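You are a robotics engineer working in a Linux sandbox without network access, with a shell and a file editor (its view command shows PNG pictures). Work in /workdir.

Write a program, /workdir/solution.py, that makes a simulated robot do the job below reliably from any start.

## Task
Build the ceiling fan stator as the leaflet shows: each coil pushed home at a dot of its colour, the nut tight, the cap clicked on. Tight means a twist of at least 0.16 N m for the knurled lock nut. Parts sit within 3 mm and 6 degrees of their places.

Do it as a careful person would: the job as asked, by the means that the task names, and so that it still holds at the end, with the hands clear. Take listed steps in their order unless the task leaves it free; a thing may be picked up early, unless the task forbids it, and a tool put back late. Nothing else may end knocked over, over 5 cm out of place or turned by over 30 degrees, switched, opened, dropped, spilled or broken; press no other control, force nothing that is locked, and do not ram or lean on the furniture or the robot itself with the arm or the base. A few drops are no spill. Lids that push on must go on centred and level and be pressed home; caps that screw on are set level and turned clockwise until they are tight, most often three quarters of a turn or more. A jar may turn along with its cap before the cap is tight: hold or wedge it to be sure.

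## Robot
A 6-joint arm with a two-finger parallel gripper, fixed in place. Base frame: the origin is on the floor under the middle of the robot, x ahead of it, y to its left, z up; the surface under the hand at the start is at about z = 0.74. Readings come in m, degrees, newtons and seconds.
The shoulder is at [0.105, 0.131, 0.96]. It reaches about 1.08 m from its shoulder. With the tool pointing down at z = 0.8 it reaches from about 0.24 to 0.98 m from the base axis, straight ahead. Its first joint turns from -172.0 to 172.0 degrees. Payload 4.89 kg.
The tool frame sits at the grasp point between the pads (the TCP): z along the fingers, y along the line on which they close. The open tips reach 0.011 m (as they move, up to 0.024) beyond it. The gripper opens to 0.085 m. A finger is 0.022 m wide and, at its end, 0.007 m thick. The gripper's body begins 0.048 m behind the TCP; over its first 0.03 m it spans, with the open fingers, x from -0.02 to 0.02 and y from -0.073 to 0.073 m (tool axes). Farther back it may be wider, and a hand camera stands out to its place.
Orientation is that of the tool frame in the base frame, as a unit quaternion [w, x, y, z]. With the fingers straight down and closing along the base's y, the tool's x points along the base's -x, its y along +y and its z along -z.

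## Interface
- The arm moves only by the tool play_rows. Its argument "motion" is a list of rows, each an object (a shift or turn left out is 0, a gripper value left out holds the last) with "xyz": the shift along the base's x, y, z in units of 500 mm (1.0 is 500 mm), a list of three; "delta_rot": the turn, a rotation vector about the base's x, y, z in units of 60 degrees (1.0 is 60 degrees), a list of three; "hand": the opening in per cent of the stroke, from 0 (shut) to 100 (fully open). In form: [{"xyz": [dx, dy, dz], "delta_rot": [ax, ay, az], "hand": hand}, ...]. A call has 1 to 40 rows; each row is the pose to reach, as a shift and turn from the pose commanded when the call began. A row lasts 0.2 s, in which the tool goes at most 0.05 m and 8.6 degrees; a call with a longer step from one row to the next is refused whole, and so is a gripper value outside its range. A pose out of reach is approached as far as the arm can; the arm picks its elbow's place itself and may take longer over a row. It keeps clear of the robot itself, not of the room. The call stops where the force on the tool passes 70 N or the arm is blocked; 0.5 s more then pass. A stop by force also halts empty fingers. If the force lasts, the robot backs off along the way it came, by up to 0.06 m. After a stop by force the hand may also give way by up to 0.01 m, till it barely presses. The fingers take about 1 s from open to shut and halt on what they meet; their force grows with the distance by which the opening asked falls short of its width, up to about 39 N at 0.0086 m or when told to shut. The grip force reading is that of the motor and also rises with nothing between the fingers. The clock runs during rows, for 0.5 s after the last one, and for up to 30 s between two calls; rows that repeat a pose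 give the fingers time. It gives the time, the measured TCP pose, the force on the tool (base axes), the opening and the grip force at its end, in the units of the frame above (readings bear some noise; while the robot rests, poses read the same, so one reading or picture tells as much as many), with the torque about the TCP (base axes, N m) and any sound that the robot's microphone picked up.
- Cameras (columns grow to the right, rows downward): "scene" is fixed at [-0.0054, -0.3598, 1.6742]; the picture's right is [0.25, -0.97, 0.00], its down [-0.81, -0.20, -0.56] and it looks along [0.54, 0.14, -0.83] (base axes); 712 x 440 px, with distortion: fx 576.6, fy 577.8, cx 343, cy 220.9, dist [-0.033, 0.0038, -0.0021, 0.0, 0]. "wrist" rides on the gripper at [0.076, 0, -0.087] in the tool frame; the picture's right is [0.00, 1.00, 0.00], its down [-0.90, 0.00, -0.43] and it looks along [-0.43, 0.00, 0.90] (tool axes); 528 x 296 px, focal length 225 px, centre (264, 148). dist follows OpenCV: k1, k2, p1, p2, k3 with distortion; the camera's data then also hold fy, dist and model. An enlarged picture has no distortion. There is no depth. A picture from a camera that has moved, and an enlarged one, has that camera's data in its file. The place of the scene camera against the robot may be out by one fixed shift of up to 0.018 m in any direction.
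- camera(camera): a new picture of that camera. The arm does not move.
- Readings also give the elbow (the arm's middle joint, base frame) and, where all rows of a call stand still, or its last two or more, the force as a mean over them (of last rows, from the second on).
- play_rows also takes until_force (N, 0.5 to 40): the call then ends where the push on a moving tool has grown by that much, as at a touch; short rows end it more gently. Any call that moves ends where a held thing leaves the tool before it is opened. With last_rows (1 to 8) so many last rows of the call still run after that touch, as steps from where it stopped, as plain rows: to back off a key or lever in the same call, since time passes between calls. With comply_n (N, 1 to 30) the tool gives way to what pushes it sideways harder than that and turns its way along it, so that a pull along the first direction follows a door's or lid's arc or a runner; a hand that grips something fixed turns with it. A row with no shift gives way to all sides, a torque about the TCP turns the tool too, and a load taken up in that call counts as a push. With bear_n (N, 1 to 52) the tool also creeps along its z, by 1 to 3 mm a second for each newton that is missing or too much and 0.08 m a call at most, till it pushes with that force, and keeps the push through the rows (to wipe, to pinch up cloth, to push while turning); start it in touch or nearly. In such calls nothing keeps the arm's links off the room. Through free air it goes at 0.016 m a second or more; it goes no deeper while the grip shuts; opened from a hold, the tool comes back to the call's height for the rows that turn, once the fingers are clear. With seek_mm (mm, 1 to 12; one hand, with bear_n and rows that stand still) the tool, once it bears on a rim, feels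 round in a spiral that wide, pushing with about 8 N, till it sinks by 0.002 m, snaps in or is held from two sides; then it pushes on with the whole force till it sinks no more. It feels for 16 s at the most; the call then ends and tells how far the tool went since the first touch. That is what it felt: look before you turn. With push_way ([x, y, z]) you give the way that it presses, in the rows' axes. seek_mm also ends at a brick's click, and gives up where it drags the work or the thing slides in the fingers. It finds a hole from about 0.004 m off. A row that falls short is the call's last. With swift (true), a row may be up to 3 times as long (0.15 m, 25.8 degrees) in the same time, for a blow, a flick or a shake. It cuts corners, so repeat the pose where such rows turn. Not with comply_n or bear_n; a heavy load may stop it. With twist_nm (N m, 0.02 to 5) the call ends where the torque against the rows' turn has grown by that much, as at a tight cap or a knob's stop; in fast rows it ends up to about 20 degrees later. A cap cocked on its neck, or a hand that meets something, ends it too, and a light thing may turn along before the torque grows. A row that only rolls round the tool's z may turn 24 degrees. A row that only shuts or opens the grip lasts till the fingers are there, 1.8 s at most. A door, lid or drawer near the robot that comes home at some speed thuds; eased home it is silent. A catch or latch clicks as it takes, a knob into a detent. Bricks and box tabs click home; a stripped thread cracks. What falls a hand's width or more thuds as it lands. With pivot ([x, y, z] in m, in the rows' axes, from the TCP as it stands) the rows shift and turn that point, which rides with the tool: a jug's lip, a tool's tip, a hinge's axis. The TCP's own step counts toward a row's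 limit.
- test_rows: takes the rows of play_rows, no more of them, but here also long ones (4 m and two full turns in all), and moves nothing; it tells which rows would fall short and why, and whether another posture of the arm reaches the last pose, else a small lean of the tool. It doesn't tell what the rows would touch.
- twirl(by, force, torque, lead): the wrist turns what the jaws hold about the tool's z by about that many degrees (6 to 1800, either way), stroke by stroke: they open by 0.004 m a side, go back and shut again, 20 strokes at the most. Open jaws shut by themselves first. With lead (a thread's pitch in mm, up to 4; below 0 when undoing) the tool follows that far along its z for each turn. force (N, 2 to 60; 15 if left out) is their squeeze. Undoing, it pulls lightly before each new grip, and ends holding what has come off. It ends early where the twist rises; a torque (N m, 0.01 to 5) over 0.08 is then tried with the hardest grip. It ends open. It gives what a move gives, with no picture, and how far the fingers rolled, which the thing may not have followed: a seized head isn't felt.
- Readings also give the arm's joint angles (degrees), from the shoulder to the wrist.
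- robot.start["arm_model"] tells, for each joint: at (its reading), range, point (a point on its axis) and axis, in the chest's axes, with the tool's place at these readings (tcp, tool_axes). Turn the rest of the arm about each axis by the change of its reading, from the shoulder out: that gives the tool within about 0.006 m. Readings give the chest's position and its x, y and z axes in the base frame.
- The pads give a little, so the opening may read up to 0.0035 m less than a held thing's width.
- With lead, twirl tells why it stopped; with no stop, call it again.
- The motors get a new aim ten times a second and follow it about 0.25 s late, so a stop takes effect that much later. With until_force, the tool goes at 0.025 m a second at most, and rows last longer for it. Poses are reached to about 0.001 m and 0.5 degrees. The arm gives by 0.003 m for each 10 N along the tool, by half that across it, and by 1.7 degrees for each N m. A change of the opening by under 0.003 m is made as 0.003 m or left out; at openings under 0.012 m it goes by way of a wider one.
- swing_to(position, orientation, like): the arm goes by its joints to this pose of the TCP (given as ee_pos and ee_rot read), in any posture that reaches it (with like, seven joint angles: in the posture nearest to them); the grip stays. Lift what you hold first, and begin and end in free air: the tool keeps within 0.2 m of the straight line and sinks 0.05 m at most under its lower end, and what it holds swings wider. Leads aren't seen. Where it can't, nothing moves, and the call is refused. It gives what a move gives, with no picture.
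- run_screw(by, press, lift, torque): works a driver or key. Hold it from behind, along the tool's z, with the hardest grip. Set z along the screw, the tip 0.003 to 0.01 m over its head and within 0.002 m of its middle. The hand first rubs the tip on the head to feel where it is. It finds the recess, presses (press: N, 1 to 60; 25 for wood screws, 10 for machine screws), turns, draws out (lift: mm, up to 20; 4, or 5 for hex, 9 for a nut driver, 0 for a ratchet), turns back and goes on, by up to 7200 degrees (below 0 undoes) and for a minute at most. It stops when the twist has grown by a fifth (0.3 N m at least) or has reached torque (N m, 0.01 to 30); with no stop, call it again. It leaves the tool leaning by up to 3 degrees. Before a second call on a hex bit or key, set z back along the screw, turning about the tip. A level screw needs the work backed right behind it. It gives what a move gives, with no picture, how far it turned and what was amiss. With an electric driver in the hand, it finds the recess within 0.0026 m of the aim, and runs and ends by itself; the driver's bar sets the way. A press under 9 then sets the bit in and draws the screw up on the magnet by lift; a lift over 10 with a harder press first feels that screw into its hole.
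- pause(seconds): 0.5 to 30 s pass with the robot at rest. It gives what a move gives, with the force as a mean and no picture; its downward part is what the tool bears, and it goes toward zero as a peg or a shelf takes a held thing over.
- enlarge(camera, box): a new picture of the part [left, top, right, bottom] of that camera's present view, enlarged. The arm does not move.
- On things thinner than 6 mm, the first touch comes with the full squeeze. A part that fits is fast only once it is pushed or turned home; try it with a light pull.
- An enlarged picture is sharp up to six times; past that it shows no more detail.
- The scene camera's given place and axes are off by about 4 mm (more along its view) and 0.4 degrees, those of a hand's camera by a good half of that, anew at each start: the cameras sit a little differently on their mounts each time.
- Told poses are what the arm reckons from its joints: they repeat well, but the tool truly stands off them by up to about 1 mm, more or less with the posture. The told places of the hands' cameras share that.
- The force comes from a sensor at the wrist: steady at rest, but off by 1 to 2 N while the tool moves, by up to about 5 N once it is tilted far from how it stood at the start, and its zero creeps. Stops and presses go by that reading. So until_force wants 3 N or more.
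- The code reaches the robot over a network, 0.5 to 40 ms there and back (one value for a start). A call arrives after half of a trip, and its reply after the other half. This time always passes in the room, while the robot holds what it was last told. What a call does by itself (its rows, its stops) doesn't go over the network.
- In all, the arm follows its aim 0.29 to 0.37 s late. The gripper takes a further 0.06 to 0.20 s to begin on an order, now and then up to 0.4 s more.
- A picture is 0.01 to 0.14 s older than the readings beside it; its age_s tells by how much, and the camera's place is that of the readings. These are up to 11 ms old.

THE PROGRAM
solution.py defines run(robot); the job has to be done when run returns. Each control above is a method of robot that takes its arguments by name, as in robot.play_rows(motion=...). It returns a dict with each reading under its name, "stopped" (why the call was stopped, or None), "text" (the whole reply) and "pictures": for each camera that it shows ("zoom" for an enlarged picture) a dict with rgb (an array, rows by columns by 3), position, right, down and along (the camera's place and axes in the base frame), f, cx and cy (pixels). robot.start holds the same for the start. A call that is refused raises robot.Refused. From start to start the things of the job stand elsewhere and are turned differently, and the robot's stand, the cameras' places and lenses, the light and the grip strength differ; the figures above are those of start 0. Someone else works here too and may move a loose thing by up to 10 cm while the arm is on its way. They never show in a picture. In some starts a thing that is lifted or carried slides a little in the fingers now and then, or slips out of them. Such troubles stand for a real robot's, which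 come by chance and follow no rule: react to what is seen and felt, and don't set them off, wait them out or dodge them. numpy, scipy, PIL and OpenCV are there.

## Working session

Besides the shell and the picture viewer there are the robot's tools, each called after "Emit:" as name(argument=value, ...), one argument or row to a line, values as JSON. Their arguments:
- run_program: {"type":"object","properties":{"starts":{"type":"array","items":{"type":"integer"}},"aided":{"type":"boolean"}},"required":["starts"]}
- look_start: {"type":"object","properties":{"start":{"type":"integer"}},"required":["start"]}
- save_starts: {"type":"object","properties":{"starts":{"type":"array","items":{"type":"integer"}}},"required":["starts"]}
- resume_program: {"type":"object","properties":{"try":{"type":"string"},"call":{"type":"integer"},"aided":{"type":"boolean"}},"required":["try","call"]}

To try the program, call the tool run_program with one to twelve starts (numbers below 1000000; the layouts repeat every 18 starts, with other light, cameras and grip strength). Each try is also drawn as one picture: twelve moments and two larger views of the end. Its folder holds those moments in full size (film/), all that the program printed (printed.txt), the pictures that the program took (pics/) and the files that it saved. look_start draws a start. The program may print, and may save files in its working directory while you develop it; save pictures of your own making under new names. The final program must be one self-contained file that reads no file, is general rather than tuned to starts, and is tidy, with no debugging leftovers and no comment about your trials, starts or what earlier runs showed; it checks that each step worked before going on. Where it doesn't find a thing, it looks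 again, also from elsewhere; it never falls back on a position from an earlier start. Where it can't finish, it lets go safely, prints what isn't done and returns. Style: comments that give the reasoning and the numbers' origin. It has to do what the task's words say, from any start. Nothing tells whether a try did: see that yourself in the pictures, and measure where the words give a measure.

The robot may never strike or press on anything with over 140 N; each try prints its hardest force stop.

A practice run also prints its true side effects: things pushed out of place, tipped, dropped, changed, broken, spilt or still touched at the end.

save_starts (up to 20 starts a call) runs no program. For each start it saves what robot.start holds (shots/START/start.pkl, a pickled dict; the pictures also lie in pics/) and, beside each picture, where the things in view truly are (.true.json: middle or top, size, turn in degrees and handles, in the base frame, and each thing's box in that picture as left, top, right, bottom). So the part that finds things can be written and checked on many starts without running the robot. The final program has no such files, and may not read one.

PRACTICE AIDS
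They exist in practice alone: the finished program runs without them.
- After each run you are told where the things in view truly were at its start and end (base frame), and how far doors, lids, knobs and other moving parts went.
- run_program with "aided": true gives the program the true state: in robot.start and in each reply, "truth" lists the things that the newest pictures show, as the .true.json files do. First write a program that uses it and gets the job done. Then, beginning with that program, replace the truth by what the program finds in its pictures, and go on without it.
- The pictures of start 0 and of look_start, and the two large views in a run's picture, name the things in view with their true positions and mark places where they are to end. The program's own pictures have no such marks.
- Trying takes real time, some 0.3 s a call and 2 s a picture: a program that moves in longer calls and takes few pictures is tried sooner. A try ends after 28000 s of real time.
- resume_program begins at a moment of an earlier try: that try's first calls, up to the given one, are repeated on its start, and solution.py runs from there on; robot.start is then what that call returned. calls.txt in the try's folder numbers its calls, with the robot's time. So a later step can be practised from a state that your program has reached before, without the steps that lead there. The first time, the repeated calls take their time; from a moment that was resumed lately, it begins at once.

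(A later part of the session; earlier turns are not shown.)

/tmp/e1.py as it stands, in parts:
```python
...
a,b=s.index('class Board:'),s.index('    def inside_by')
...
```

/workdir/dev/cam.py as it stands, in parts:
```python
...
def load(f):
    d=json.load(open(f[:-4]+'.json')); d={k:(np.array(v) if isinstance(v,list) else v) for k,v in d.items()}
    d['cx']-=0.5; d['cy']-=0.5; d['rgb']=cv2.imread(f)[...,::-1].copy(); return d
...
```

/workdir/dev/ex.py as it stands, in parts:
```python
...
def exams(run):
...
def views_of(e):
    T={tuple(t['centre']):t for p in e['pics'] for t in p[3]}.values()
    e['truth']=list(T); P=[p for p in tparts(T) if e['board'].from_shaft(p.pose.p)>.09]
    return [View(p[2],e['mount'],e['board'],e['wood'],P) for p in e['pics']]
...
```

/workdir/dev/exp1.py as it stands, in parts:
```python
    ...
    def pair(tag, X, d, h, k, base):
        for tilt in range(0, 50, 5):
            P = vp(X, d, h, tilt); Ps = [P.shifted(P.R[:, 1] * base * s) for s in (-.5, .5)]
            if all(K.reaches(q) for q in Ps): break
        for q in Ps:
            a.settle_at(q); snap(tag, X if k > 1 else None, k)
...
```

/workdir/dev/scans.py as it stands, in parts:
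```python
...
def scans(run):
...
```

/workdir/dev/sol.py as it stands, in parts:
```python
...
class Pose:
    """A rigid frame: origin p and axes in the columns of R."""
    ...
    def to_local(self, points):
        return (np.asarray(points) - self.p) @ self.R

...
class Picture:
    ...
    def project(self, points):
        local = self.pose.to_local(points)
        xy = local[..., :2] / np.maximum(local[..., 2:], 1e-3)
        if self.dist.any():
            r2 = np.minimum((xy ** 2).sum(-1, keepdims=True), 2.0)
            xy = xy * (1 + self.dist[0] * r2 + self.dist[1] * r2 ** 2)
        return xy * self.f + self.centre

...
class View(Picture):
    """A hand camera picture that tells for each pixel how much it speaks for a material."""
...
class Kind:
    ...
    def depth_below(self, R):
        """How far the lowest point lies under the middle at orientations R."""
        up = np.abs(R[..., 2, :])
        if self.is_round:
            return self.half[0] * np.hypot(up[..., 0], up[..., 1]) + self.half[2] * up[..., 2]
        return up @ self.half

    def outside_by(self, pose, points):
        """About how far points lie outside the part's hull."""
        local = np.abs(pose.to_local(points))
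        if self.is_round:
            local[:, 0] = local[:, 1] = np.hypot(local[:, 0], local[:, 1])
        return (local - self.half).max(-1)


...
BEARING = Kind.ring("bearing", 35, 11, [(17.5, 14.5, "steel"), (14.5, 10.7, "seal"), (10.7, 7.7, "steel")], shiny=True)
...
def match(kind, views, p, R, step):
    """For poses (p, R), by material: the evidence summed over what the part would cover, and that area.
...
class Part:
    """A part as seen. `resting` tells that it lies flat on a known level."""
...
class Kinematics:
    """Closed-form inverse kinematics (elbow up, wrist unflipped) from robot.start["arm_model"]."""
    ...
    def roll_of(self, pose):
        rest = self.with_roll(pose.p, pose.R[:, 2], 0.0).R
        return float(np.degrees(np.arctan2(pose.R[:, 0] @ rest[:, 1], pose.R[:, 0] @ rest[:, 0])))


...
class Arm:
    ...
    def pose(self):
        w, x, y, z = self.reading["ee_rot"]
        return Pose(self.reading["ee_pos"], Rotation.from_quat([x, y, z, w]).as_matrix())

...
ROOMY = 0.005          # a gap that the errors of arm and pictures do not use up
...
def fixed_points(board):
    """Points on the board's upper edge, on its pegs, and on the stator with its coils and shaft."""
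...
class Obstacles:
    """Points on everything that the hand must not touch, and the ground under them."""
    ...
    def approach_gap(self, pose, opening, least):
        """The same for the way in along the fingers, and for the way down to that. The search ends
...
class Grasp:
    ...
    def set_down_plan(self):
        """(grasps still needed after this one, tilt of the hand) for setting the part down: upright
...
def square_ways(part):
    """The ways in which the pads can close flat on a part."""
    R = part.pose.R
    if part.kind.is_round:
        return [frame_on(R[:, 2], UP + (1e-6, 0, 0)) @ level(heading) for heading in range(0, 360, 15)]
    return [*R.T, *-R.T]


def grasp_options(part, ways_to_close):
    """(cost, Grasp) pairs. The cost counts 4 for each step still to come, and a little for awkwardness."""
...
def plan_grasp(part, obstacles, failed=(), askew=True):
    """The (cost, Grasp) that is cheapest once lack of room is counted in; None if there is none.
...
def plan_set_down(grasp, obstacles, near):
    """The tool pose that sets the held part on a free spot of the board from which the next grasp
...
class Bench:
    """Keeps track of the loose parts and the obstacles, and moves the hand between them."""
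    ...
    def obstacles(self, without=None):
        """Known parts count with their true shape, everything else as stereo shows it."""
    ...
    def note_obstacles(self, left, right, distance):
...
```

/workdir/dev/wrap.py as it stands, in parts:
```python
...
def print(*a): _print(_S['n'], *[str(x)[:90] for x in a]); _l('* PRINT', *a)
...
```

View /tmp/b.png

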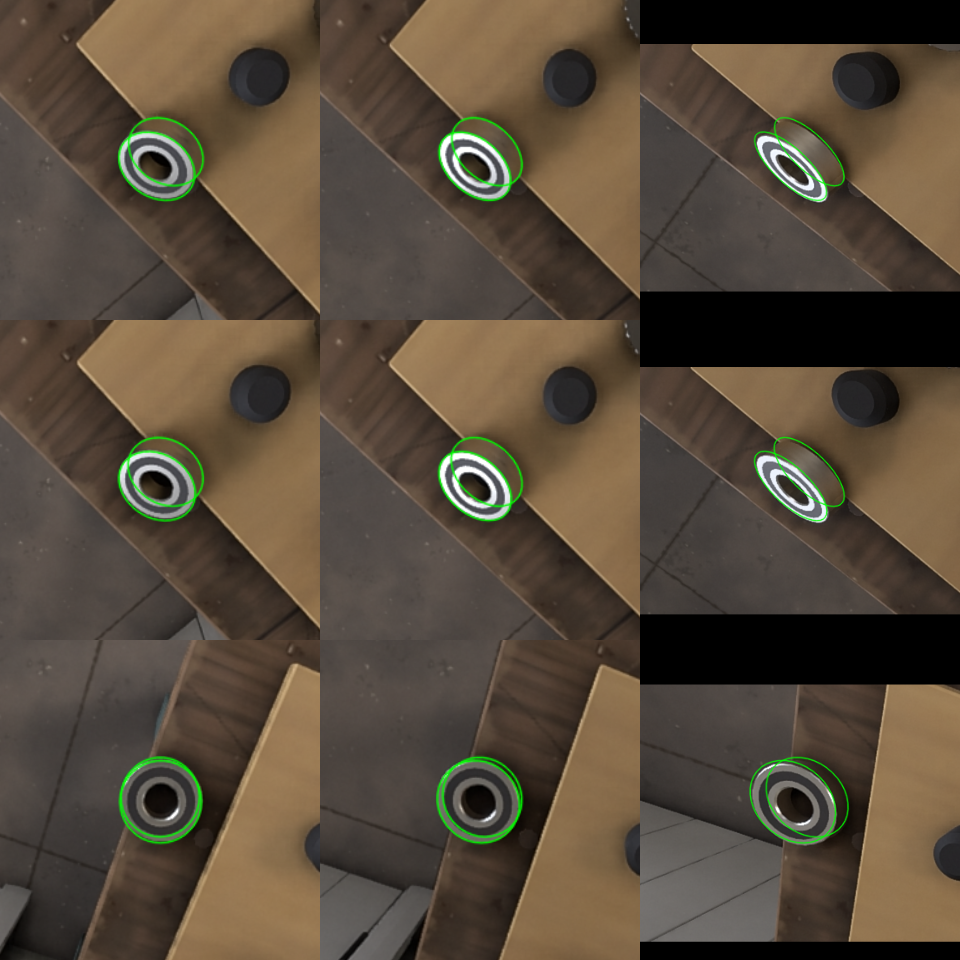

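```bash
cd /workdir; export OMP_NUM_THREADS=1; grep -A14 -m1 'pick bearing' runs/033_start124/log.txt | cut -c1-150
cat > dev/t_lean.py <<'E'
import sys; sys.path.insert(0,'/workdir/dev')
from ex import *
K=Kinematics(pickle.load(open('/workdir/shots/16/start.pkl','rb')))
class A: kinematics=K
def bench_of(e):
    B=Bench(A,None,e['board'],0); B.cloud=e['cloud'].astype(float); r=e['res']; P=Part(e['kind'],Pose(r[0],r[1]),r[2],r[3]); B.parts=[P]; return B,P
def show(g,ob): return 'tilt %.0f lean %.0f skew %.0f open %.1f gap %.1f then %s roll %.0f axis_y %.2f'%(np.degrees(np.arcsin(-g.pose.R[2,0])),np.degrees(np.arcsin(g.pose.R[2,1])),g.pinch.skew,1000*g.opening,1000*ob.approach_gap(g.pose,g.opening,-1),np.round(g.set_down_plan()),K.roll_of(g.pose),g.in_hand.R[1,2])
if __name__=='__main__':
  for run in ('033_start124','031_start70','030_start70'):
    for e in [e for e in exams(run) if e['kind'] is BEARING and e['res'] and abs(e['res'][1][2,2])<.9]:
        B,P=bench_of(e); ob=B.obstacles(without=P); c,g=plan_grasp(P,ob); print(run,e['n'],'BEST %.1f'%c,show(g,ob), plan_set_down(g,ob,g.pose.p) is not None)
        if len(sys.argv)>1:
            L=[]
            for c,g in grasp_options(P,square_ways(P)):
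                gap=ob.approach_gap(g.pose,g.opening,-.008); L.append((c+.5*(1000*max(0,ROOMY-gap))**2,c,g))
            for t,c,g in sorted(L,key=first)[:8]: print('    %.1f %.1f'%(t,c),show(g,ob))
E
python3 dev/t_lean.py 1
```

```text
* pick bearing final False tilt -19 w 35.0 open 47.5 gap 3.7 skew 3 lean 17 then -50 roll -75
#638 1140.5 play_ 3  [0.5073, -0.404, 0.9257] [-0.2, -0.9, -0.1] -0.02 0.0848 0.1 
#639 1144.4 play_ 16  [0.3882, -0.3986, 0.9255] [1.1, 1.7, 0.4] 0.13 0.0481 0.1 
#640 1146.4 play_ 7  [0.3885, -0.399, 0.8043] [0.9, 2.5, 1.5] 0.17 0.0481 0.1 
#641 1148.5 play_ 7 {'until_force': 5} [0.3746, -0.3927, 0.7725] [0.5, 1.8, 1.6] 0.15 0.0481 0.1 
#642 1150.0 play_ 1  [0.3746, -0.3928, 0.7726] [0.4, 1.5, 1.2] 0.15 0.034 37.5 
* lift from -4.9
#643 1152.2 play_ 7  [0.3989, -0.3678, 0.7986] [0.2, 2.0, 0.4] 0.11 0.034 38.2 
* lifted [24.4, 24.9, 26.0]
* set_down None 2.0s
#644 1155.8 play_ 4  [0.3988, -0.3677, 0.8456] [0.2, 2.1, -0.2] 0.12 0.034 37.4 
#645 1157.2 play_ 4  [0.375, -0.3931, 0.8453] [1.1, 2.2, 0.5] 0.15 0.034 38.0 
#646 1158.7 play_ 4  [0.3745, -0.393, 0.7927] [0.8, 1.9, 0.8] 0.13 0.034 38.0 
#647 1161.8 play_ 12 {'until_force': 3.5} [0.374, -0.3929, 0.7725] [0.8, 1.5, 2.2] 0.14 0.034 37.8 ['stopped in row 12: the force on the tool changed 
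* let go bearing [-299.4, -149.0, -66.8]
033_start124 637 BEST 12.0 tilt -19 lean 17 skew 3 open 47.5 gap 3.7 then [  1. -50.] roll -75 axis_y 0.00 False
    12.9 5.5 tilt -19 lean 17 skew 0 open 47.0 gap 1.2 then [  1. -51.] roll -79 axis_y 0.00
    16.2 5.2 tilt -10 lean 17 skew 0 open 47.0 gap 0.3 then [  1. -41.] roll -84 axis_y 0.00
    16.9 9.5 tilt 19 lean -17 skew 0 open 47.0 gap 1.2 then [  2. -39.] roll 101 axis_y 0.00
    17.4 7.0 tilt -19 lean 17 skew 0 open 41.0 gap 0.4 then [  1. -51.] roll -79 axis_y 0.00
    17.7 6.7 tilt -10 lean 17 skew 0 open 41.0 gap 0.3 then [  1. -41.] roll -84 axis_y 0.00
    18.0 9.8 tilt 27 lean 17 skew 0 open 47.0 gap 0.9 then [  2. -31.] roll 49 axis_y -0.00
    20.2 9.2 tilt 10 lean -17 skew 0 open 47.0 gap 0.3 then [  2. -49.] roll 96 axis_y 0.00
    20.7 11.3 tilt 27 lean 17 skew 0 open 41.0 gap 0.7 then [  2. -31.] roll 49 axis_y -0.00
033_start124 662 BEST 10.1 tilt -19 lean 16 skew 0 open 47.0 gap 2.1 then [  1. -50.] roll -78 axis_y 0.00 False
    9.7 5.5 tilt -19 lean 16 skew 0 open 47.0 gap 2.1 then [  1. -50.] roll -78 axis_y 0.00
    13.7 9.5 tilt 19 lean -16 skew 0 open 47.0 gap 2.1 then [  2. -40.] roll 102 axis_y -0.00
    15.6 9.8 tilt 27 lean 16 skew 0 open 47.0 gap 1.6 then [  2. -32.] roll 48 axis_y 0.00
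    16.6 7.0 tilt -19 lean 16 skew 0 open 41.0 gap 0.6 then [  1. -50.] roll -78 axis_y 0.00
    17.1 11.3 tilt 27 lean 16 skew 0 open 41.0 gap 1.6 then [  2. -32.] roll 48 axis_y 0.00
    20.3 9.8 tilt 27 lean -16 skew 0 open 47.0 gap 0.4 then [  2. -32.] roll 106 axis_y -0.00
    20.3 9.9 tilt 32 lean 16 skew 0 open 47.0 gap 0.4 then [  2. -27.] roll 50 axis_y 0.00
    20.6 11.0 tilt 19 lean -16 skew 0 open 41.0 gap 0.6 then [  2. -40.] roll 102 axis_y -0.00
031_start70 148 BEST 7.5 tilt -10 lean -17 skew 0 open 47.0 gap 3.2 then [  1. -42.] roll -138 axis_y 0.00 True
    6.8 5.2 tilt -10 lean -17 skew 0 open 47.0 gap 3.2 then [  1. -42.] roll -138 axis_y 0.00
    7.7 5.2 tilt 10 lean -17 skew 0 open 47.0 gap 2.8 then [  1. -22.] roll -149 axis_y 0.00
    7.7 5.2 tilt -10 lean 17 skew 0 open 47.0 gap 2.8 then [ 1. 22.] roll 31 axis_y -0.00
    7.8 4.9 tilt -0 lean -17 skew 0 open 47.0 gap 2.6 then [  1. -32.] roll -143 axis_y 0.00
    7.8 4.9 tilt -0 lean 17 skew 0 open 47.0 gap 2.6 then [ 1. 32.] roll 37 axis_y -0.00
    9.6 5.5 tilt -19 lean -17 skew 0 open 47.0 gap 2.2 then [  1. -52.] roll -133 axis_y 0.00
    9.7 6.4 tilt -0 lean 17 skew 0 open 41.0 gap 2.4 then [ 1. 32.] roll 37 axis_y -0.00
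    9.7 6.4 tilt -0 lean -17 skew 0 open 41.0 gap 2.4 then [  1. -32.] roll -143 axis_y 0.00
030_start70 135 BEST 11.2 tilt -0 lean 0 skew 0 open 47.0 gap 1.4 then [  1. -36.] roll -112 axis_y -0.00 True
    10.6 4.0 tilt -0 lean 0 skew 0 open 47.0 gap 1.4 then [  1. -36.] roll -112 axis_y -0.00
    14.6 8.0 tilt -0 lean -0 skew 0 open 47.0 gap 1.4 then [  2. -54.] roll 68 axis_y 0.00
    14.8 4.3 tilt -10 lean 0 skew 0 open 47.0 gap 0.4 then [  1. -46.] roll -107 axis_y -0.00
    15.8 5.5 tilt -0 lean 0 skew 0 open 41.0 gap 0.5 then [  1. -36.] roll -112 axis_y -0.00
    18.8 8.3 tilt 10 lean -0 skew 0 open 47.0 gap 0.4 then [  2. -44.] roll 73 axis_y 0.00
    19.4 11.3 tilt 27 lean -17 skew 0 open 41.0 gap 1.0 then [  2. -30.] roll 106 axis_y -0.00
    19.8 9.5 tilt -0 lean -0 skew 0 open 41.0 gap 0.5 then [  2. -54.] roll 68 axis_y 0.00
    20.1 4.7 tilt -20 lean 0 skew 0 open 47.0 gap -0.5 then [  1. -56.] roll -102 axis_y -0.00
```

```bash
cd /workdir; cat > /tmp/st.py <<'E'
import glob,re,collections
S=collections.defaultdict(lambda:[0,0,0,0]); 
for f in sorted(glob.glob('/workdir/runs/0[1-3]*/log.txt')):
    if int(f.split('/')[-2][:3])<18: continue
    L=[l for l in open(f) if l.startswith('* ')]
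    for i,l in enumerate(L):
        m=re.match(r'\* pick (.*) final (\w+) tilt (\S+) w (\S+) open (\S+) gap (\S+) skew (\S+) lean (\S+)',l)
        if not m or m[1]=='washer': continue
        k='coil' if 'coil' in m[1] else 'flat' if m[1] in('bearing','nut','joint cup') else 'tall'
        sk=float(m[7]); key=(k,'sq' if sk<=1 else 'sk<10' if sk<10 else 'sk<20' if sk<20 else 'sk>20','lean' if abs(float(m[8]))>8 else 'lvl','tight' if float(m[6])<2 else 'room')
        nxt=[]
        for x in L[i+1:]:
            if x.startswith(('* pick','* examine','* MOUNTED')): break
            nxt.append(x)
        t=''.join(nxt); S[key][0]+=1; S[key][1]+='did not close' in t; S[key][2]+='finger met' in t; S[key][3]+='slipped' in t
        if 'set_down None' in t: print('no set down',f.split('/')[-2],l.strip())
for k in sorted(S): print(k,'n,miss,met,slip',S[k])
E
python3 /tmp/st.py; grep -B3 -E 'did not close|finger met' runs/033*/log.txt >/dev/null; for r in runs/0{26,32,33}*; do grep '^\* ' $r/log.txt 2>/dev/null | grep -B2 -E 'did not close|finger met' | grep -v '^--' | grep -v 032_start123 | sed "s|^|${r:5} |" | sed 's/examine.*->//' | cut -c1-150; done | grep -v 032_start123
```

```text
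no set down 018_start52 * pick bearing final False tilt -19 w 35.0 open 47.5 gap 3.6 skew 3 lean 17 then -50 roll -75
no set down 033_start124 * pick bearing final False tilt -19 w 35.0 open 47.5 gap 3.7 skew 3 lean 17 then -50 roll -75
('coil', 'sk<10', 'lvl', 'room') n,miss,met,slip [1, 0, 0, 0]
('coil', 'sk<20', 'lean', 'room') n,miss,met,slip [5, 0, 0, 0]
('coil', 'sk<20', 'lean', 'tight') n,miss,met,slip [2, 0, 0, 1]
('coil', 'sk<20', 'lvl', 'room') n,miss,met,slip [8, 0, 0, 1]
('coil', 'sk<20', 'lvl', 'tight') n,miss,met,slip [2, 0, 0, 0]
('coil', 'sk>20', 'lean', 'room') n,miss,met,slip [11, 0, 0, 1]
('coil', 'sk>20', 'lean', 'tight') n,miss,met,slip [1, 0, 0, 0]
('coil', 'sk>20', 'lvl', 'room') n,miss,met,slip [29, 0, 0, 3]
('coil', 'sk>20', 'lvl', 'tight') n,miss,met,slip [3, 0, 0, 0]
('coil', 'sq', 'lean', 'room') n,miss,met,slip [4, 0, 0, 0]
('coil', 'sq', 'lvl', 'room') n,miss,met,slip [1430, 31, 7, 66]
('coil', 'sq', 'lvl', 'tight') n,miss,met,slip [20, 0, 2, 0]
('flat', 'sk<10', 'lean', 'room') n,miss,met,slip [2, 0, 0, 0]
('flat', 'sk<20', 'lean', 'room') n,miss,met,slip [1, 1, 0, 0]
('flat', 'sk<20', 'lean', 'tight') n,miss,met,slip [1, 1, 0, 0]
('flat', 'sk<20', 'lvl', 'room') n,miss,met,slip [1, 1, 0, 0]
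('flat', 'sk<20', 'lvl', 'tight') n,miss,met,slip [1, 0, 0, 1]
('flat', 'sk>20', 'lvl', 'tight') n,miss,met,slip [1, 0, 0, 0]
('flat', 'sq', 'lean', 'room') n,miss,met,slip [7, 5, 0, 0]
('flat', 'sq', 'lvl', 'room') n,miss,met,slip [280, 6, 0, 47]
('flat', 'sq', 'lvl', 'tight') n,miss,met,slip [14, 0, 10, 0]
('tall', 'sq', 'lean', 'room') n,miss,met,slip [4, 0, 0, 0]
('tall', 'sq', 'lvl', 'room') n,miss,met,slip [218, 1, 0, 31]
('tall', 'sq', 'lvl', 'tight') n,miss,met,slip [2, 0, 0, 1]
026_start101 *  red coil [0.975, -0.241, 0.766] tilt 0 yaw 135 q 0.65 rest 1 [] 1.2s
026_start101 * pick red coil final False tilt 10 w 22.0 open 34.0 gap 10.1 skew 0 lean -0 then 10 roll 23
026_start101 * PRINT Trying again: the fingers did not close on the red coil
026_start102 *  red coil [0.731, -0.067, 0.766] tilt 0 yaw 85 q 0.66 rest 1 [] 1.3s
026_start102 * pick red coil final True tilt -0 w 22.0 open 34.0 gap 9.0 skew 0 lean -0 then -0 roll 78
026_start102 * PRINT Trying again: the fingers did not close on the red coil
026_start102 *  yellow coil [0.821, -0.085, 0.766] tilt 0 yaw 135 q 0.74 rest 1 [] 1.3s
026_start102 * pick yellow coil final True tilt -0 w 22.0 open 34.0 gap 3.0 skew 0 lean -0 then -0 roll 29
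026_start102 * PRINT Trying again: a finger met something on its way down
026_start104 *  red coil [0.8, -0.205, 0.766] tilt 0 yaw 135 q 0.68 rest 1 [] 1.3s
026_start104 * pick red coil final True tilt -0 w 22.0 open 34.0 gap 11.9 skew 0 lean -0 then 0 roll 19
026_start104 * PRINT Trying again: the fingers did not close on the red coil
026_start105 *  red coil [0.898, -0.177, 0.766] tilt 0 yaw 136 q 0.69 rest 1 [] 1.3s
026_start105 * pick red coil final True tilt -0 w 22.0 open 34.0 gap 3.9 skew 0 lean -0 then -0 roll 23
026_start105 * PRINT Trying again: the fingers did not close on the red coil
026_start106 *  bearing [0.366, -0.388, 0.754] tilt 35 yaw -140 q 0.79 rest 0 [] 1.0s
026_start106 * pick bearing final False tilt 0 w 35.0 open 48.7 gap 4.8 skew 19 lean 17 then -0 roll -32
026_start106 * PRINT Trying again: the fingers did not close on the bearing
026_start109 *  red coil [0.799, -0.134, 0.766] tilt 0 yaw 136 q 0.59 rest 1 [] 1.2s
026_start109 * pick red coil final True tilt 0 w 22.0 open 34.0 gap 11.9 skew 0 lean 0 then 0 roll 24
026_start109 * PRINT Trying again: the fingers did not close on the red coil
026_start110 *  red coil [0.883, -0.097, 0.766] tilt 0 yaw 102 q 0.66 rest 1 [] 1.2s
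026_start110 * pick red coil final True tilt 0 w 22.0 open 34.0 gap 11.9 skew 0 lean 0 then 0 roll 62
026_start110 * PRINT Trying again: the fingers did not close on the red coil
032_start114 *  yellow coil [0.852, -0.124, 0.766] tilt 0 yaw 135 q 0.63 rest 1 [] 2.8s
032_start114 * pick yellow coil final True tilt -0 w 22.0 open 34.0 gap 9.7 skew 0 lean -0 then -0 roll 26
032_start114 * PRINT Trying again: the fingers did not close on the yellow coil
032_start121 *  red coil [0.793, -0.126, 0.766] tilt 0 yaw 46 q 0.66 rest 1 [] 2.7s
032_start121 * pick red coil final True tilt 0 w 22.0 open 34.0 gap 11.1 skew 0 lean 0 then 0 roll -66
032_start121 * PRINT Trying again: the fingers did not close on the red coil
033_start124 *  bearing [0.366, -0.39, 0.754] tilt 33 yaw -99 q 0.77 rest 0 [] 2.3s
033_start124 * pick bearing final False tilt -10 w 35.0 open 48.7 gap 2.2 skew 16 lean 0 then -39 roll -77
033_start124 * PRINT Trying again: the fingers did not close on the bearing
033_start125 *  red coil [0.801, -0.297, 0.767] tilt 0 yaw 70 q 0.72 rest 1 [] 2.5s
033_start125 * pick red coil final True tilt -0 w 22.0 open 34.0 gap 9.5 skew 0 lean -0 then 0 roll 78
033_start125 * PRINT Trying again: the fingers did not close on the red coil
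033_start132 *  red coil [0.933, -0.128, 0.766] tilt 0 yaw 46 q 0.68 rest 1 [] 2.6s
033_start132 * pick red coil final True tilt -0 w 22.0 open 34.0 gap 11.9 skew 0 lean 0 then 0 roll -63
033_start132 * PRINT Trying again: the fingers did not close on the red coil
033_start137 *  yellow coil [0.895, -0.237, 0.766] tilt 0 yaw 45 q 0.70 rest 1 [] 1.7s
033_start137 * pick yellow coil final True tilt -0 w 22.0 open 34.0 gap 11.9 skew 0 lean 0 then -0 roll -70
033_start137 * PRINT Trying again: the fingers did not close on the yellow coil
033_start137 *  yellow coil [1.037, -0.14, 0.751] tilt 90 yaw -174 q 0.72 rest 1 [] 3.0s
033_start137 * pick yellow coil final False tilt 33 w 22.0 open 28.0 gap 3.5 skew 0 lean 0 then -57 roll -69
033_start137 * PRINT Trying again: a finger met something on its way down
```

```bash
cd /workdir; export OMP_NUM_THREADS=1; cat > /tmp/l.py <<'E'
import sys; sys.path.insert(0,'/workdir/dev')
from t_lean import *
for run in ('033_start124','030_start70'):
  e=[e for e in exams(run) if e['kind'] is BEARING][0]
  B,P=bench_of(e); ob=B.obstacles(without=P); print(run,e['board'].frame.to_local(P.pose.p), 'lowest',P.pose.p[2]-BEARING.depth_below(P.pose.R)-e['board'].top, 'edge in', BEARING.outside_by(P.pose,fixed_points(e['board'])).min())
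  ob2=Obstacles(fixed_points(e['board']),e['board'],K)
  for c,g in grasp_options(P,square_ways(P)):
    if abs(g.pose.R[2,1])<.01 and g.opening>.045: print('%.1f'%c,show(g,ob),'fixed only %.1f'%(1000*ob2.approach_gap(g.pose,g.opening,-1)))
E
python3 /tmp/l.py; for r in runs/0{18,19,21,24,26,30,31,32,33}_*; do grep '^\* ' $r/log.txt 2>/dev/null| grep -A1 -B1 -E 'pick (bearing|nut|joint).* lean -?(9|[1-9][0-9])' | sed 's/examine.*->//'| cut -c1-150 | sed "s|^|${r:5} |"; done
```

```text
033_start124 [-0.31487153  0.10976208  0.00255447] lowest -0.01200000000000001 edge in -0.0006273749362175115
4.0 tilt -0 lean 0 skew 0 open 47.0 gap -17.9 then [  1. -35.] roll -113 axis_y 0.00 fixed only 1.2
4.3 tilt 10 lean 0 skew 0 open 47.0 gap -17.6 then [  1. -25.] roll -118 axis_y 0.00 fixed only 2.0
4.3 tilt -10 lean 0 skew 0 open 47.0 gap -12.1 then [  1. -45.] roll -108 axis_y 0.00 fixed only 0.3
4.7 tilt 20 lean 0 skew 0 open 47.0 gap -7.7 then [  1. -15.] roll -124 axis_y 0.00 fixed only 2.7
4.7 tilt -20 lean 0 skew 0 open 47.0 gap -0.7 then [  1. -55.] roll -103 axis_y 0.00 fixed only -0.7
4.9 tilt 28 lean 0 skew 0 open 47.0 gap -10.2 then [ 1. -7.] roll -129 axis_y 0.00 fixed only 3.1
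9.0 tilt -30 lean 0 skew 0 open 47.0 gap -1.6 then [ 2. 25.] roll -99 axis_y 0.00 fixed only -1.6
5.1 tilt 33 lean 0 skew 0 open 47.0 gap -13.4 then [ 1. -2.] roll -132 axis_y 0.00 fixed only 3.4
9.3 tilt -38 lean 0 skew 0 open 47.0 gap -2.4 then [ 2. 17.] roll -95 axis_y 0.00 fixed only -2.4
9.5 tilt -45 lean 0 skew 0 open 47.0 gap -3.2 then [ 2. 10.] roll -92 axis_y 0.00 fixed only -3.2
9.7 tilt -51 lean 0 skew 0 open 47.0 gap -5.0 then [2. 4.] roll -89 axis_y 0.00 fixed only -3.9
9.9 tilt -56 lean 0 skew 0 open 47.0 gap -5.8 then [ 2. -1.] roll -86 axis_y 0.00 fixed only -4.3
8.0 tilt 0 lean -0 skew 0 open 47.0 gap -17.9 then [  2. -55.] roll 67 axis_y -0.00 fixed only 1.2
8.3 tilt 10 lean -0 skew 0 open 47.0 gap -12.1 then [  2. -45.] roll 72 axis_y -0.00 fixed only 0.3
4.3 tilt -10 lean -0 skew 0 open 47.0 gap -17.6 then [ 1. 25.] roll 62 axis_y -0.00 fixed only 2.0
8.7 tilt 20 lean -0 skew 0 open 47.0 gap -0.7 then [  2. -35.] roll 77 axis_y -0.00 fixed only -0.7
4.7 tilt -20 lean -0 skew 0 open 47.0 gap -7.7 then [ 1. 15.] roll 56 axis_y -0.00 fixed only 2.7
8.9 tilt 28 lean -0 skew 0 open 47.0 gap -1.4 then [  2. -27.] roll 80 axis_y -0.00 fixed only -1.4
5.0 tilt -30 lean -0 skew 0 open 47.0 gap -12.2 then [1. 5.] roll 50 axis_y -0.00 fixed only 3.2
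9.1 tilt 33 lean -0 skew 0 open 47.0 gap -1.9 then [  2. -22.] roll 82 axis_y -0.00 fixed only -1.9
5.3 tilt -38 lean -0 skew 0 open 47.0 gap -14.7 then [ 1. -3.] roll 44 axis_y -0.00 fixed only 3.6
5.5 tilt -45 lean -0 skew 0 open 47.0 gap -14.5 then [  1. -10.] roll 39 axis_y -0.00 fixed only 3.8
5.7 tilt -51 lean -0 skew 0 open 47.0 gap -14.6 then [  1. -16.] roll 35 axis_y -0.00 fixed only 4.0
5.9 tilt -56 lean -0 skew 0 open 47.0 gap -14.5 then [  1. -21.] roll 31 axis_y -0.00 fixed only 4.0
030_start70 [-0.31469578  0.10630748  0.00273638] lowest -0.01200000000000001 edge in -0.0006546356988291046
4.0 tilt -0 lean 0 skew 0 open 47.0 gap 1.4 then [  1. -36.] roll -112 axis_y -0.00 fixed only 1.4
4.3 tilt 10 lean 0 skew 0 open 47.0 gap -9.2 then [  1. -26.] roll -117 axis_y -0.00 fixed only 2.1
4.3 tilt -10 lean 0 skew 0 open 47.0 gap 0.4 then [  1. -46.] roll -107 axis_y -0.00 fixed only 0.4
4.7 tilt 20 lean 0 skew 0 open 47.0 gap -12.5 then [  1. -16.] roll -123 axis_y -0.00 fixed only 2.7
4.7 tilt -20 lean 0 skew 0 open 47.0 gap -0.5 then [  1. -56.] roll -102 axis_y -0.00 fixed only -0.5
4.9 tilt 28 lean 0 skew 0 open 47.0 gap -14.3 then [ 1. -8.] roll -128 axis_y -0.00 fixed only 3.0
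9.0 tilt -30 lean 0 skew 0 open 47.0 gap -1.6 then [ 2. 24.] roll -97 axis_y -0.00 fixed only -1.6
5.1 tilt 33 lean 0 skew 0 open 47.0 gap -16.5 then [ 1. -3.] roll -131 axis_y -0.00 fixed only 3.2
9.3 tilt -38 lean 0 skew 0 open 47.0 gap -2.3 then [ 2. 16.] roll -93 axis_y -0.00 fixed only -2.3
9.5 tilt -45 lean 0 skew 0 open 47.0 gap -3.0 then [2. 9.] roll -90 axis_y -0.00 fixed only -3.0
9.7 tilt -51 lean 0 skew 0 open 47.0 gap -5.2 then [2. 3.] roll -86 axis_y -0.00 fixed only -3.7
9.9 tilt -56 lean 0 skew 0 open 47.0 gap -6.1 then [ 2. -2.] roll -83 axis_y -0.00 fixed only -4.2
8.0 tilt -0 lean -0 skew 0 open 47.0 gap 1.4 then [  2. -54.] roll 68 axis_y 0.00 fixed only 1.4
8.3 tilt 10 lean -0 skew 0 open 47.0 gap 0.4 then [  2. -44.] roll 73 axis_y 0.00 fixed only 0.4
4.3 tilt -10 lean -0 skew 0 open 47.0 gap -9.2 then [ 1. 26.] roll 63 axis_y 0.00 fixed only 2.1
8.7 tilt 20 lean -0 skew 0 open 47.0 gap -0.5 then [  2. -34.] roll 78 axis_y 0.00 fixed only -0.5
4.7 tilt -20 lean -0 skew 0 open 47.0 gap -12.5 then [ 1. 16.] roll 57 axis_y 0.00 fixed only 2.7
8.9 tilt 28 lean -0 skew 0 open 47.0 gap -1.4 then [  2. -26.] roll 82 axis_y 0.00 fixed only -1.4
5.0 tilt -30 lean -0 skew 0 open 47.0 gap -15.8 then [1. 6.] roll 51 axis_y 0.00 fixed only 3.1
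9.1 tilt 33 lean -0 skew 0 open 47.0 gap -1.8 then [  2. -21.] roll 84 axis_y 0.00 fixed only -1.8
5.3 tilt -38 lean -0 skew 0 open 47.0 gap -17.6 then [ 1. -2.] roll 45 axis_y 0.00 fixed only 3.4
5.5 tilt -45 lean -0 skew 0 open 47.0 gap -17.4 then [ 1. -9.] roll 40 axis_y 0.00 fixed only 3.6
5.7 tilt -51 lean -0 skew 0 open 47.0 gap -18.4 then [  1. -15.] roll 36 axis_y 0.00 fixed only 3.6
5.9 tilt -56 lean -0 skew 0 open 47.0 gap -20.2 then [  1. -20.] roll 31 axis_y 0.00 fixed only 3.7
018_start52 *  bearing [0.366, -0.388, 0.754] tilt 35 yaw -119 q 0.52 rest 0 [('shaft bearing', [-0.4, 1.0, 0.2], 19.0, 36)] 0.7s
018_start52 * pick bearing final False tilt -19 w 35.0 open 47.5 gap 3.6 skew 3 lean 17 then -50 roll -75
018_start52 * set_down None 1.1s
021_start65 *  joint cup [0.875, -0.129, 0.8] tilt 20 yaw 106 q 0.41 rest 0 [] 0.9s
021_start65 * pick joint cup final False tilt -0 w 56.0 open 68.0 gap 12.0 skew 0 lean -14 then 15 roll 28
021_start65 * PRINT Trying again: the fingers did not close on the joint cup
021_start65 *  joint cup [0.874, -0.13, 0.8] tilt 21 yaw 108 q 0.40 rest 0 [] 1.0s
021_start65 * pick joint cup final False tilt 0 w 56.0 open 68.0 gap 7.0 skew 0 lean 15 then 16 roll -67
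021_start65 * PRINT Trying again: the fingers did not close on the joint cup
021_start65 --
021_start65 *  joint cup [0.874, -0.13, 0.801] tilt 20 yaw 107 q 0.41 rest 0 [] 1.0s
021_start65 * pick joint cup final False tilt 19 w 56.0 open 68.0 gap 9.1 skew 0 lean -14 then 35 roll 19
021_start65 * PRINT Trying again: the fingers did not close on the joint cup
021_start65 *  joint cup [0.873, -0.131, 0.798] tilt 19 yaw 76 q 0.42 rest 0 [] 0.9s
021_start65 * pick joint cup final False tilt 10 w 56.0 open 68.0 gap 10.1 skew 0 lean -16 then 20 roll 55
021_start65 * PRINT Trying again: the fingers did not close on the joint cup
021_start65 *  joint cup [0.873, -0.131, 0.798] tilt 19 yaw 76 q 0.44 rest 0 [] 1.0s
021_start65 * pick joint cup final False tilt 26 w 56.0 open 68.0 gap 9.5 skew 0 lean -19 then 33 roll 78
021_start65 * PRINT Trying again: the fingers did not close on the joint cup
024_start52 *  bearing [0.366, -0.388, 0.754] tilt 35 yaw -140 q 0.65 rest 0 [('shaft bearing', [-0.3, 0.1, 0.3], 19.0, 37)] 0.7s
024_start52 * pick bearing final False tilt -10 w 35.0 open 47.0 gap 4.3 skew 0 lean 17 then 21 roll 30
024_start52 * set_down [0.457, -0.417, 0.776] 0.1s
024_start70 *  bearing [0.366, -0.388, 0.755] tilt 34 yaw -119 q 0.40 rest 0 [('shaft bearing', [0.4, 0.6, 0.5], 19.0, 36)] 0.8s
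024_start70 * pick bearing final False tilt 0 w 35.0 open 48.7 gap 0.7 skew 18 lean 17 then -0 roll -32
024_start70 * PRINT Trying again: the fingers did not close on the bearing
026_start106 *  bearing [0.366, -0.388, 0.754] tilt 35 yaw -140 q 0.79 rest 0 [] 1.0s
026_start106 * pick bearing final False tilt 0 w 35.0 open 48.7 gap 4.8 skew 19 lean 17 then -0 roll -32
026_start106 * PRINT Trying again: the fingers did not close on the bearing
031_start70 *  bearing [0.367, -0.388, 0.755] tilt 36 yaw -119 q 0.74 rest 0 [('shaft bearing', [1.0, 0.2, -0.3], 18.0, 38)] 1.9s
031_start70 * pick bearing final False tilt -10 w 35.0 open 47.0 gap 3.2 skew 0 lean -17 then -42 roll -138
031_start70 * lift from -4.7
033_start124 *  bearing [0.367, -0.389, 0.754] tilt 35 yaw -119 q 0.75 rest 0 [] 2.4s
033_start124 * pick bearing final False tilt -19 w 35.0 open 47.5 gap 3.7 skew 3 lean 17 then -50 roll -75
033_start124 * lift from -4.9
```

```bash
cd /workdir; export OMP_NUM_THREADS=1; cat > /tmp/c.py <<'E'
import sys; sys.path.insert(0,'/workdir/dev')
from t_lean import *
import sol
rows=[]
orig=sol.stereo_cloud
def draw(v,cloud,board):
    im=v.rgb.copy(); h=cloud[:,2]-board.top
    col=cv2.applyColorMap(np.clip(h/.1*255,0,255).astype(np.uint8)[:,None],cv2.COLORMAP_JET)[:,0,::-1]
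    for q,c in zip(v.project(cloud),col): cv2.circle(im,tuple(int(x) for x in np.clip(q,-999,999)),1,tuple(int(x) for x in c),-1)
    return im
for run in ('033_start124','030_start70','031_start70'):
  e=[e for e in exams(run) if e['kind'] is BEARING][0]
  V=views_of(e); row=[draw(V[0],e['cloud'],e['board'])]
  for far in (None,1.6):
    sol.stereo_cloud=(lambda l,r,n,f: orig(l,r,n,far or f))
    B,P=bench_of(e); B.cloud=np.zeros((0,3)); B.note_obstacles(*sorted(V[:2],key=lambda v:v.pose.p@V[0].pose.R[:,0]),.26)
    row.append(draw(V[0],B.cloud,e['board']))
  rows.append(np.hstack(row))
cv2.imwrite('/tmp/b.png',np.vstack(rows)[...,::-1])
E
python3 /tmp/c.py
```

```text
(no output)
```

View /tmp/b.png

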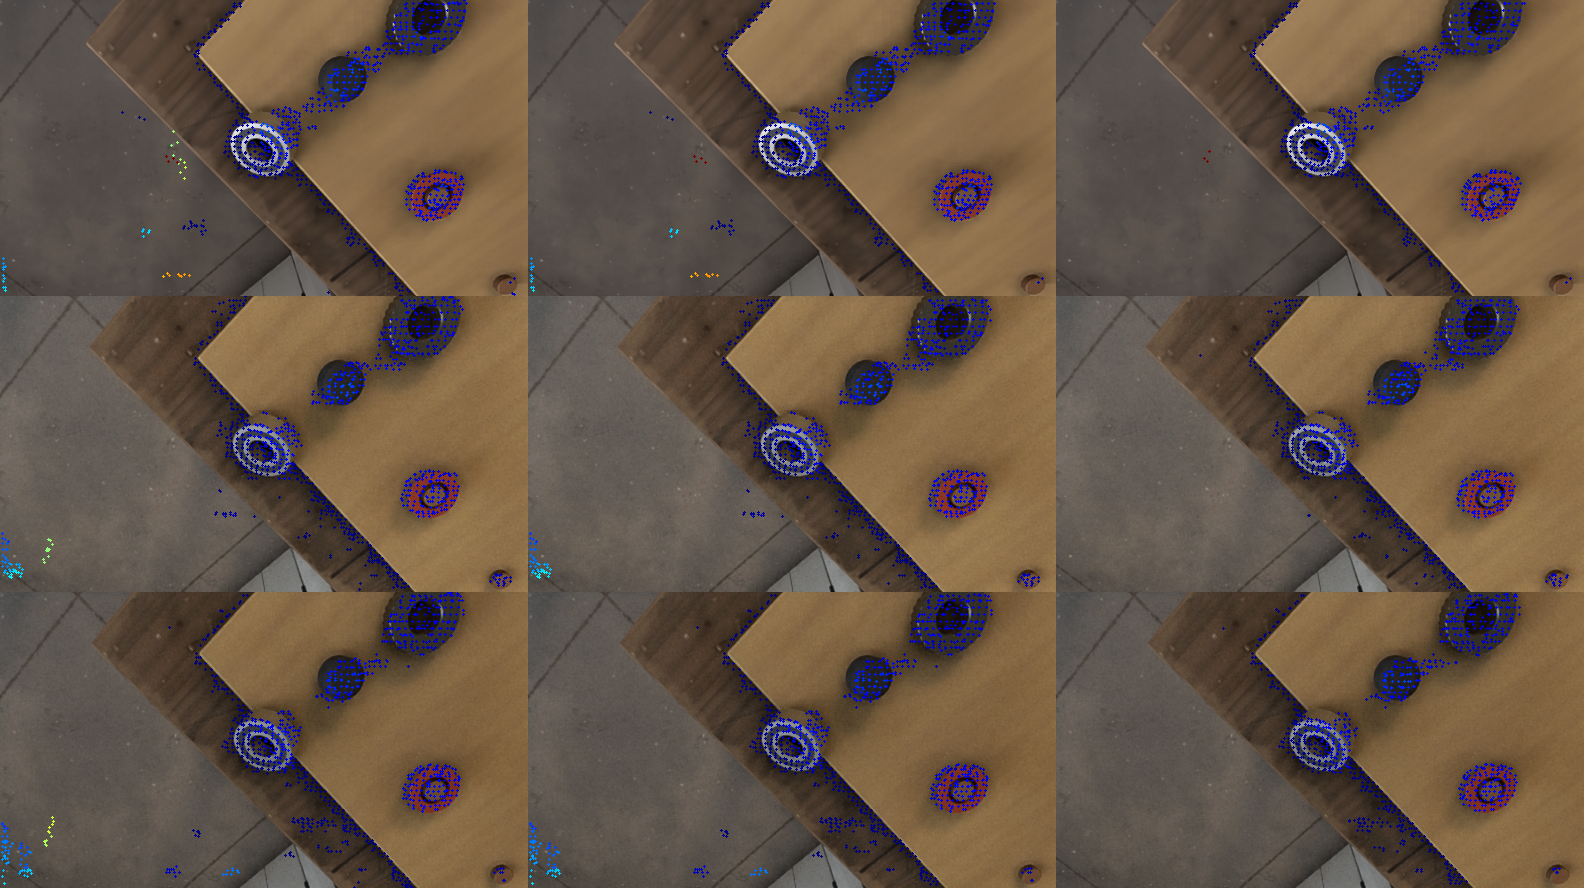

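```bash
cd /workdir; export OMP_NUM_THREADS=1; cat dev/scans.py; cat > dev/t_far.py <<'E'
import sys; sys.path.insert(0,'/workdir/dev')
from scans import *
import sol, multiprocessing as mp
cv2.setNumThreads(1)
orig=sol.stereo_cloud
def plan(cloud,board):
    im=np.zeros((240,400,3),np.uint8); L=board.frame.to_local(cloud); L=L[np.argsort(L[:,2])]
    f=lambda u,v:(int(200+u*330),int(120-v*330))
    cv2.rectangle(im,f(*board.low),f(*board.high),(90,90,90))
    col=cv2.applyColorMap(np.clip(L[:,2]/.12*255+30,0,255).astype(np.uint8)[:,None],cv2.COLORMAP_JET)[:,0]
    for q,c in zip(L,col): cv2.circle(im,f(q[0],q[1]),1,tuple(int(x) for x in c),-1)
    return im
def one(run):
    S,board,mount,wood,sv=scans(run); row=[]
    VV=[[View(p[2],mount,board,wood,[]) for p in pair] for pair in S if pair[0][1]<=sv]
    for far in (None,1.6):
        sol.stereo_cloud=(lambda l,r,n,f: orig(l,r,n,far or f))
        B=Bench(None,None,board,0)
        for V in VV: B.note_obstacles(*sorted(V,key=lambda v:v.pose.p@V[0].pose.R[:,0]),.35)
        row.append(plan(B.cloud,board))
    c=B.cloud; c=c[cKDTree(c).query(c,k=[9])[0][:,0]<.015]; row.append(plan(c,board)); print(run,len(B.cloud),len(c))
    return np.hstack(row)
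if __name__=='__main__':
    with mp.Pool(2) as P: rows=P.map(one,['033_start%d'%s for s in (124,125,126,131,132,137)])
    cv2.imwrite('/tmp/b.png',np.vstack(rows))
E
python3 dev/t_far.py
```

```text
# scans(run) -> list of (n, [pic records]) for every scan pair; true_rings(run) -> first true places
import sys; sys.path.insert(0,'/workdir/dev')
from ex import *
def scans(run):
    R,board,mount,wood=load(run)
    P=[r for r in R if r[0]=='pic']; f0=min(p[2]['f'] for p in P)
    S=[p for p in P if abs(p[2]['f']/f0-1.85)<.02]
    out=[];i=0
    while i+1<len(S):
        if S[i+1][1]-S[i][1]<=4: out.append(S[i:i+2]); i+=2
        else: i+=1
    sv=[r for r in R if r[0]=='survey'][0][1]
    return out,board,mount,wood,sv
033_start124 13955 13854
033_start126 14788 14668
033_start132 13664 13540
033_start125 13413 13133
033_start131 13480 13342
033_start137 13503 13266
```

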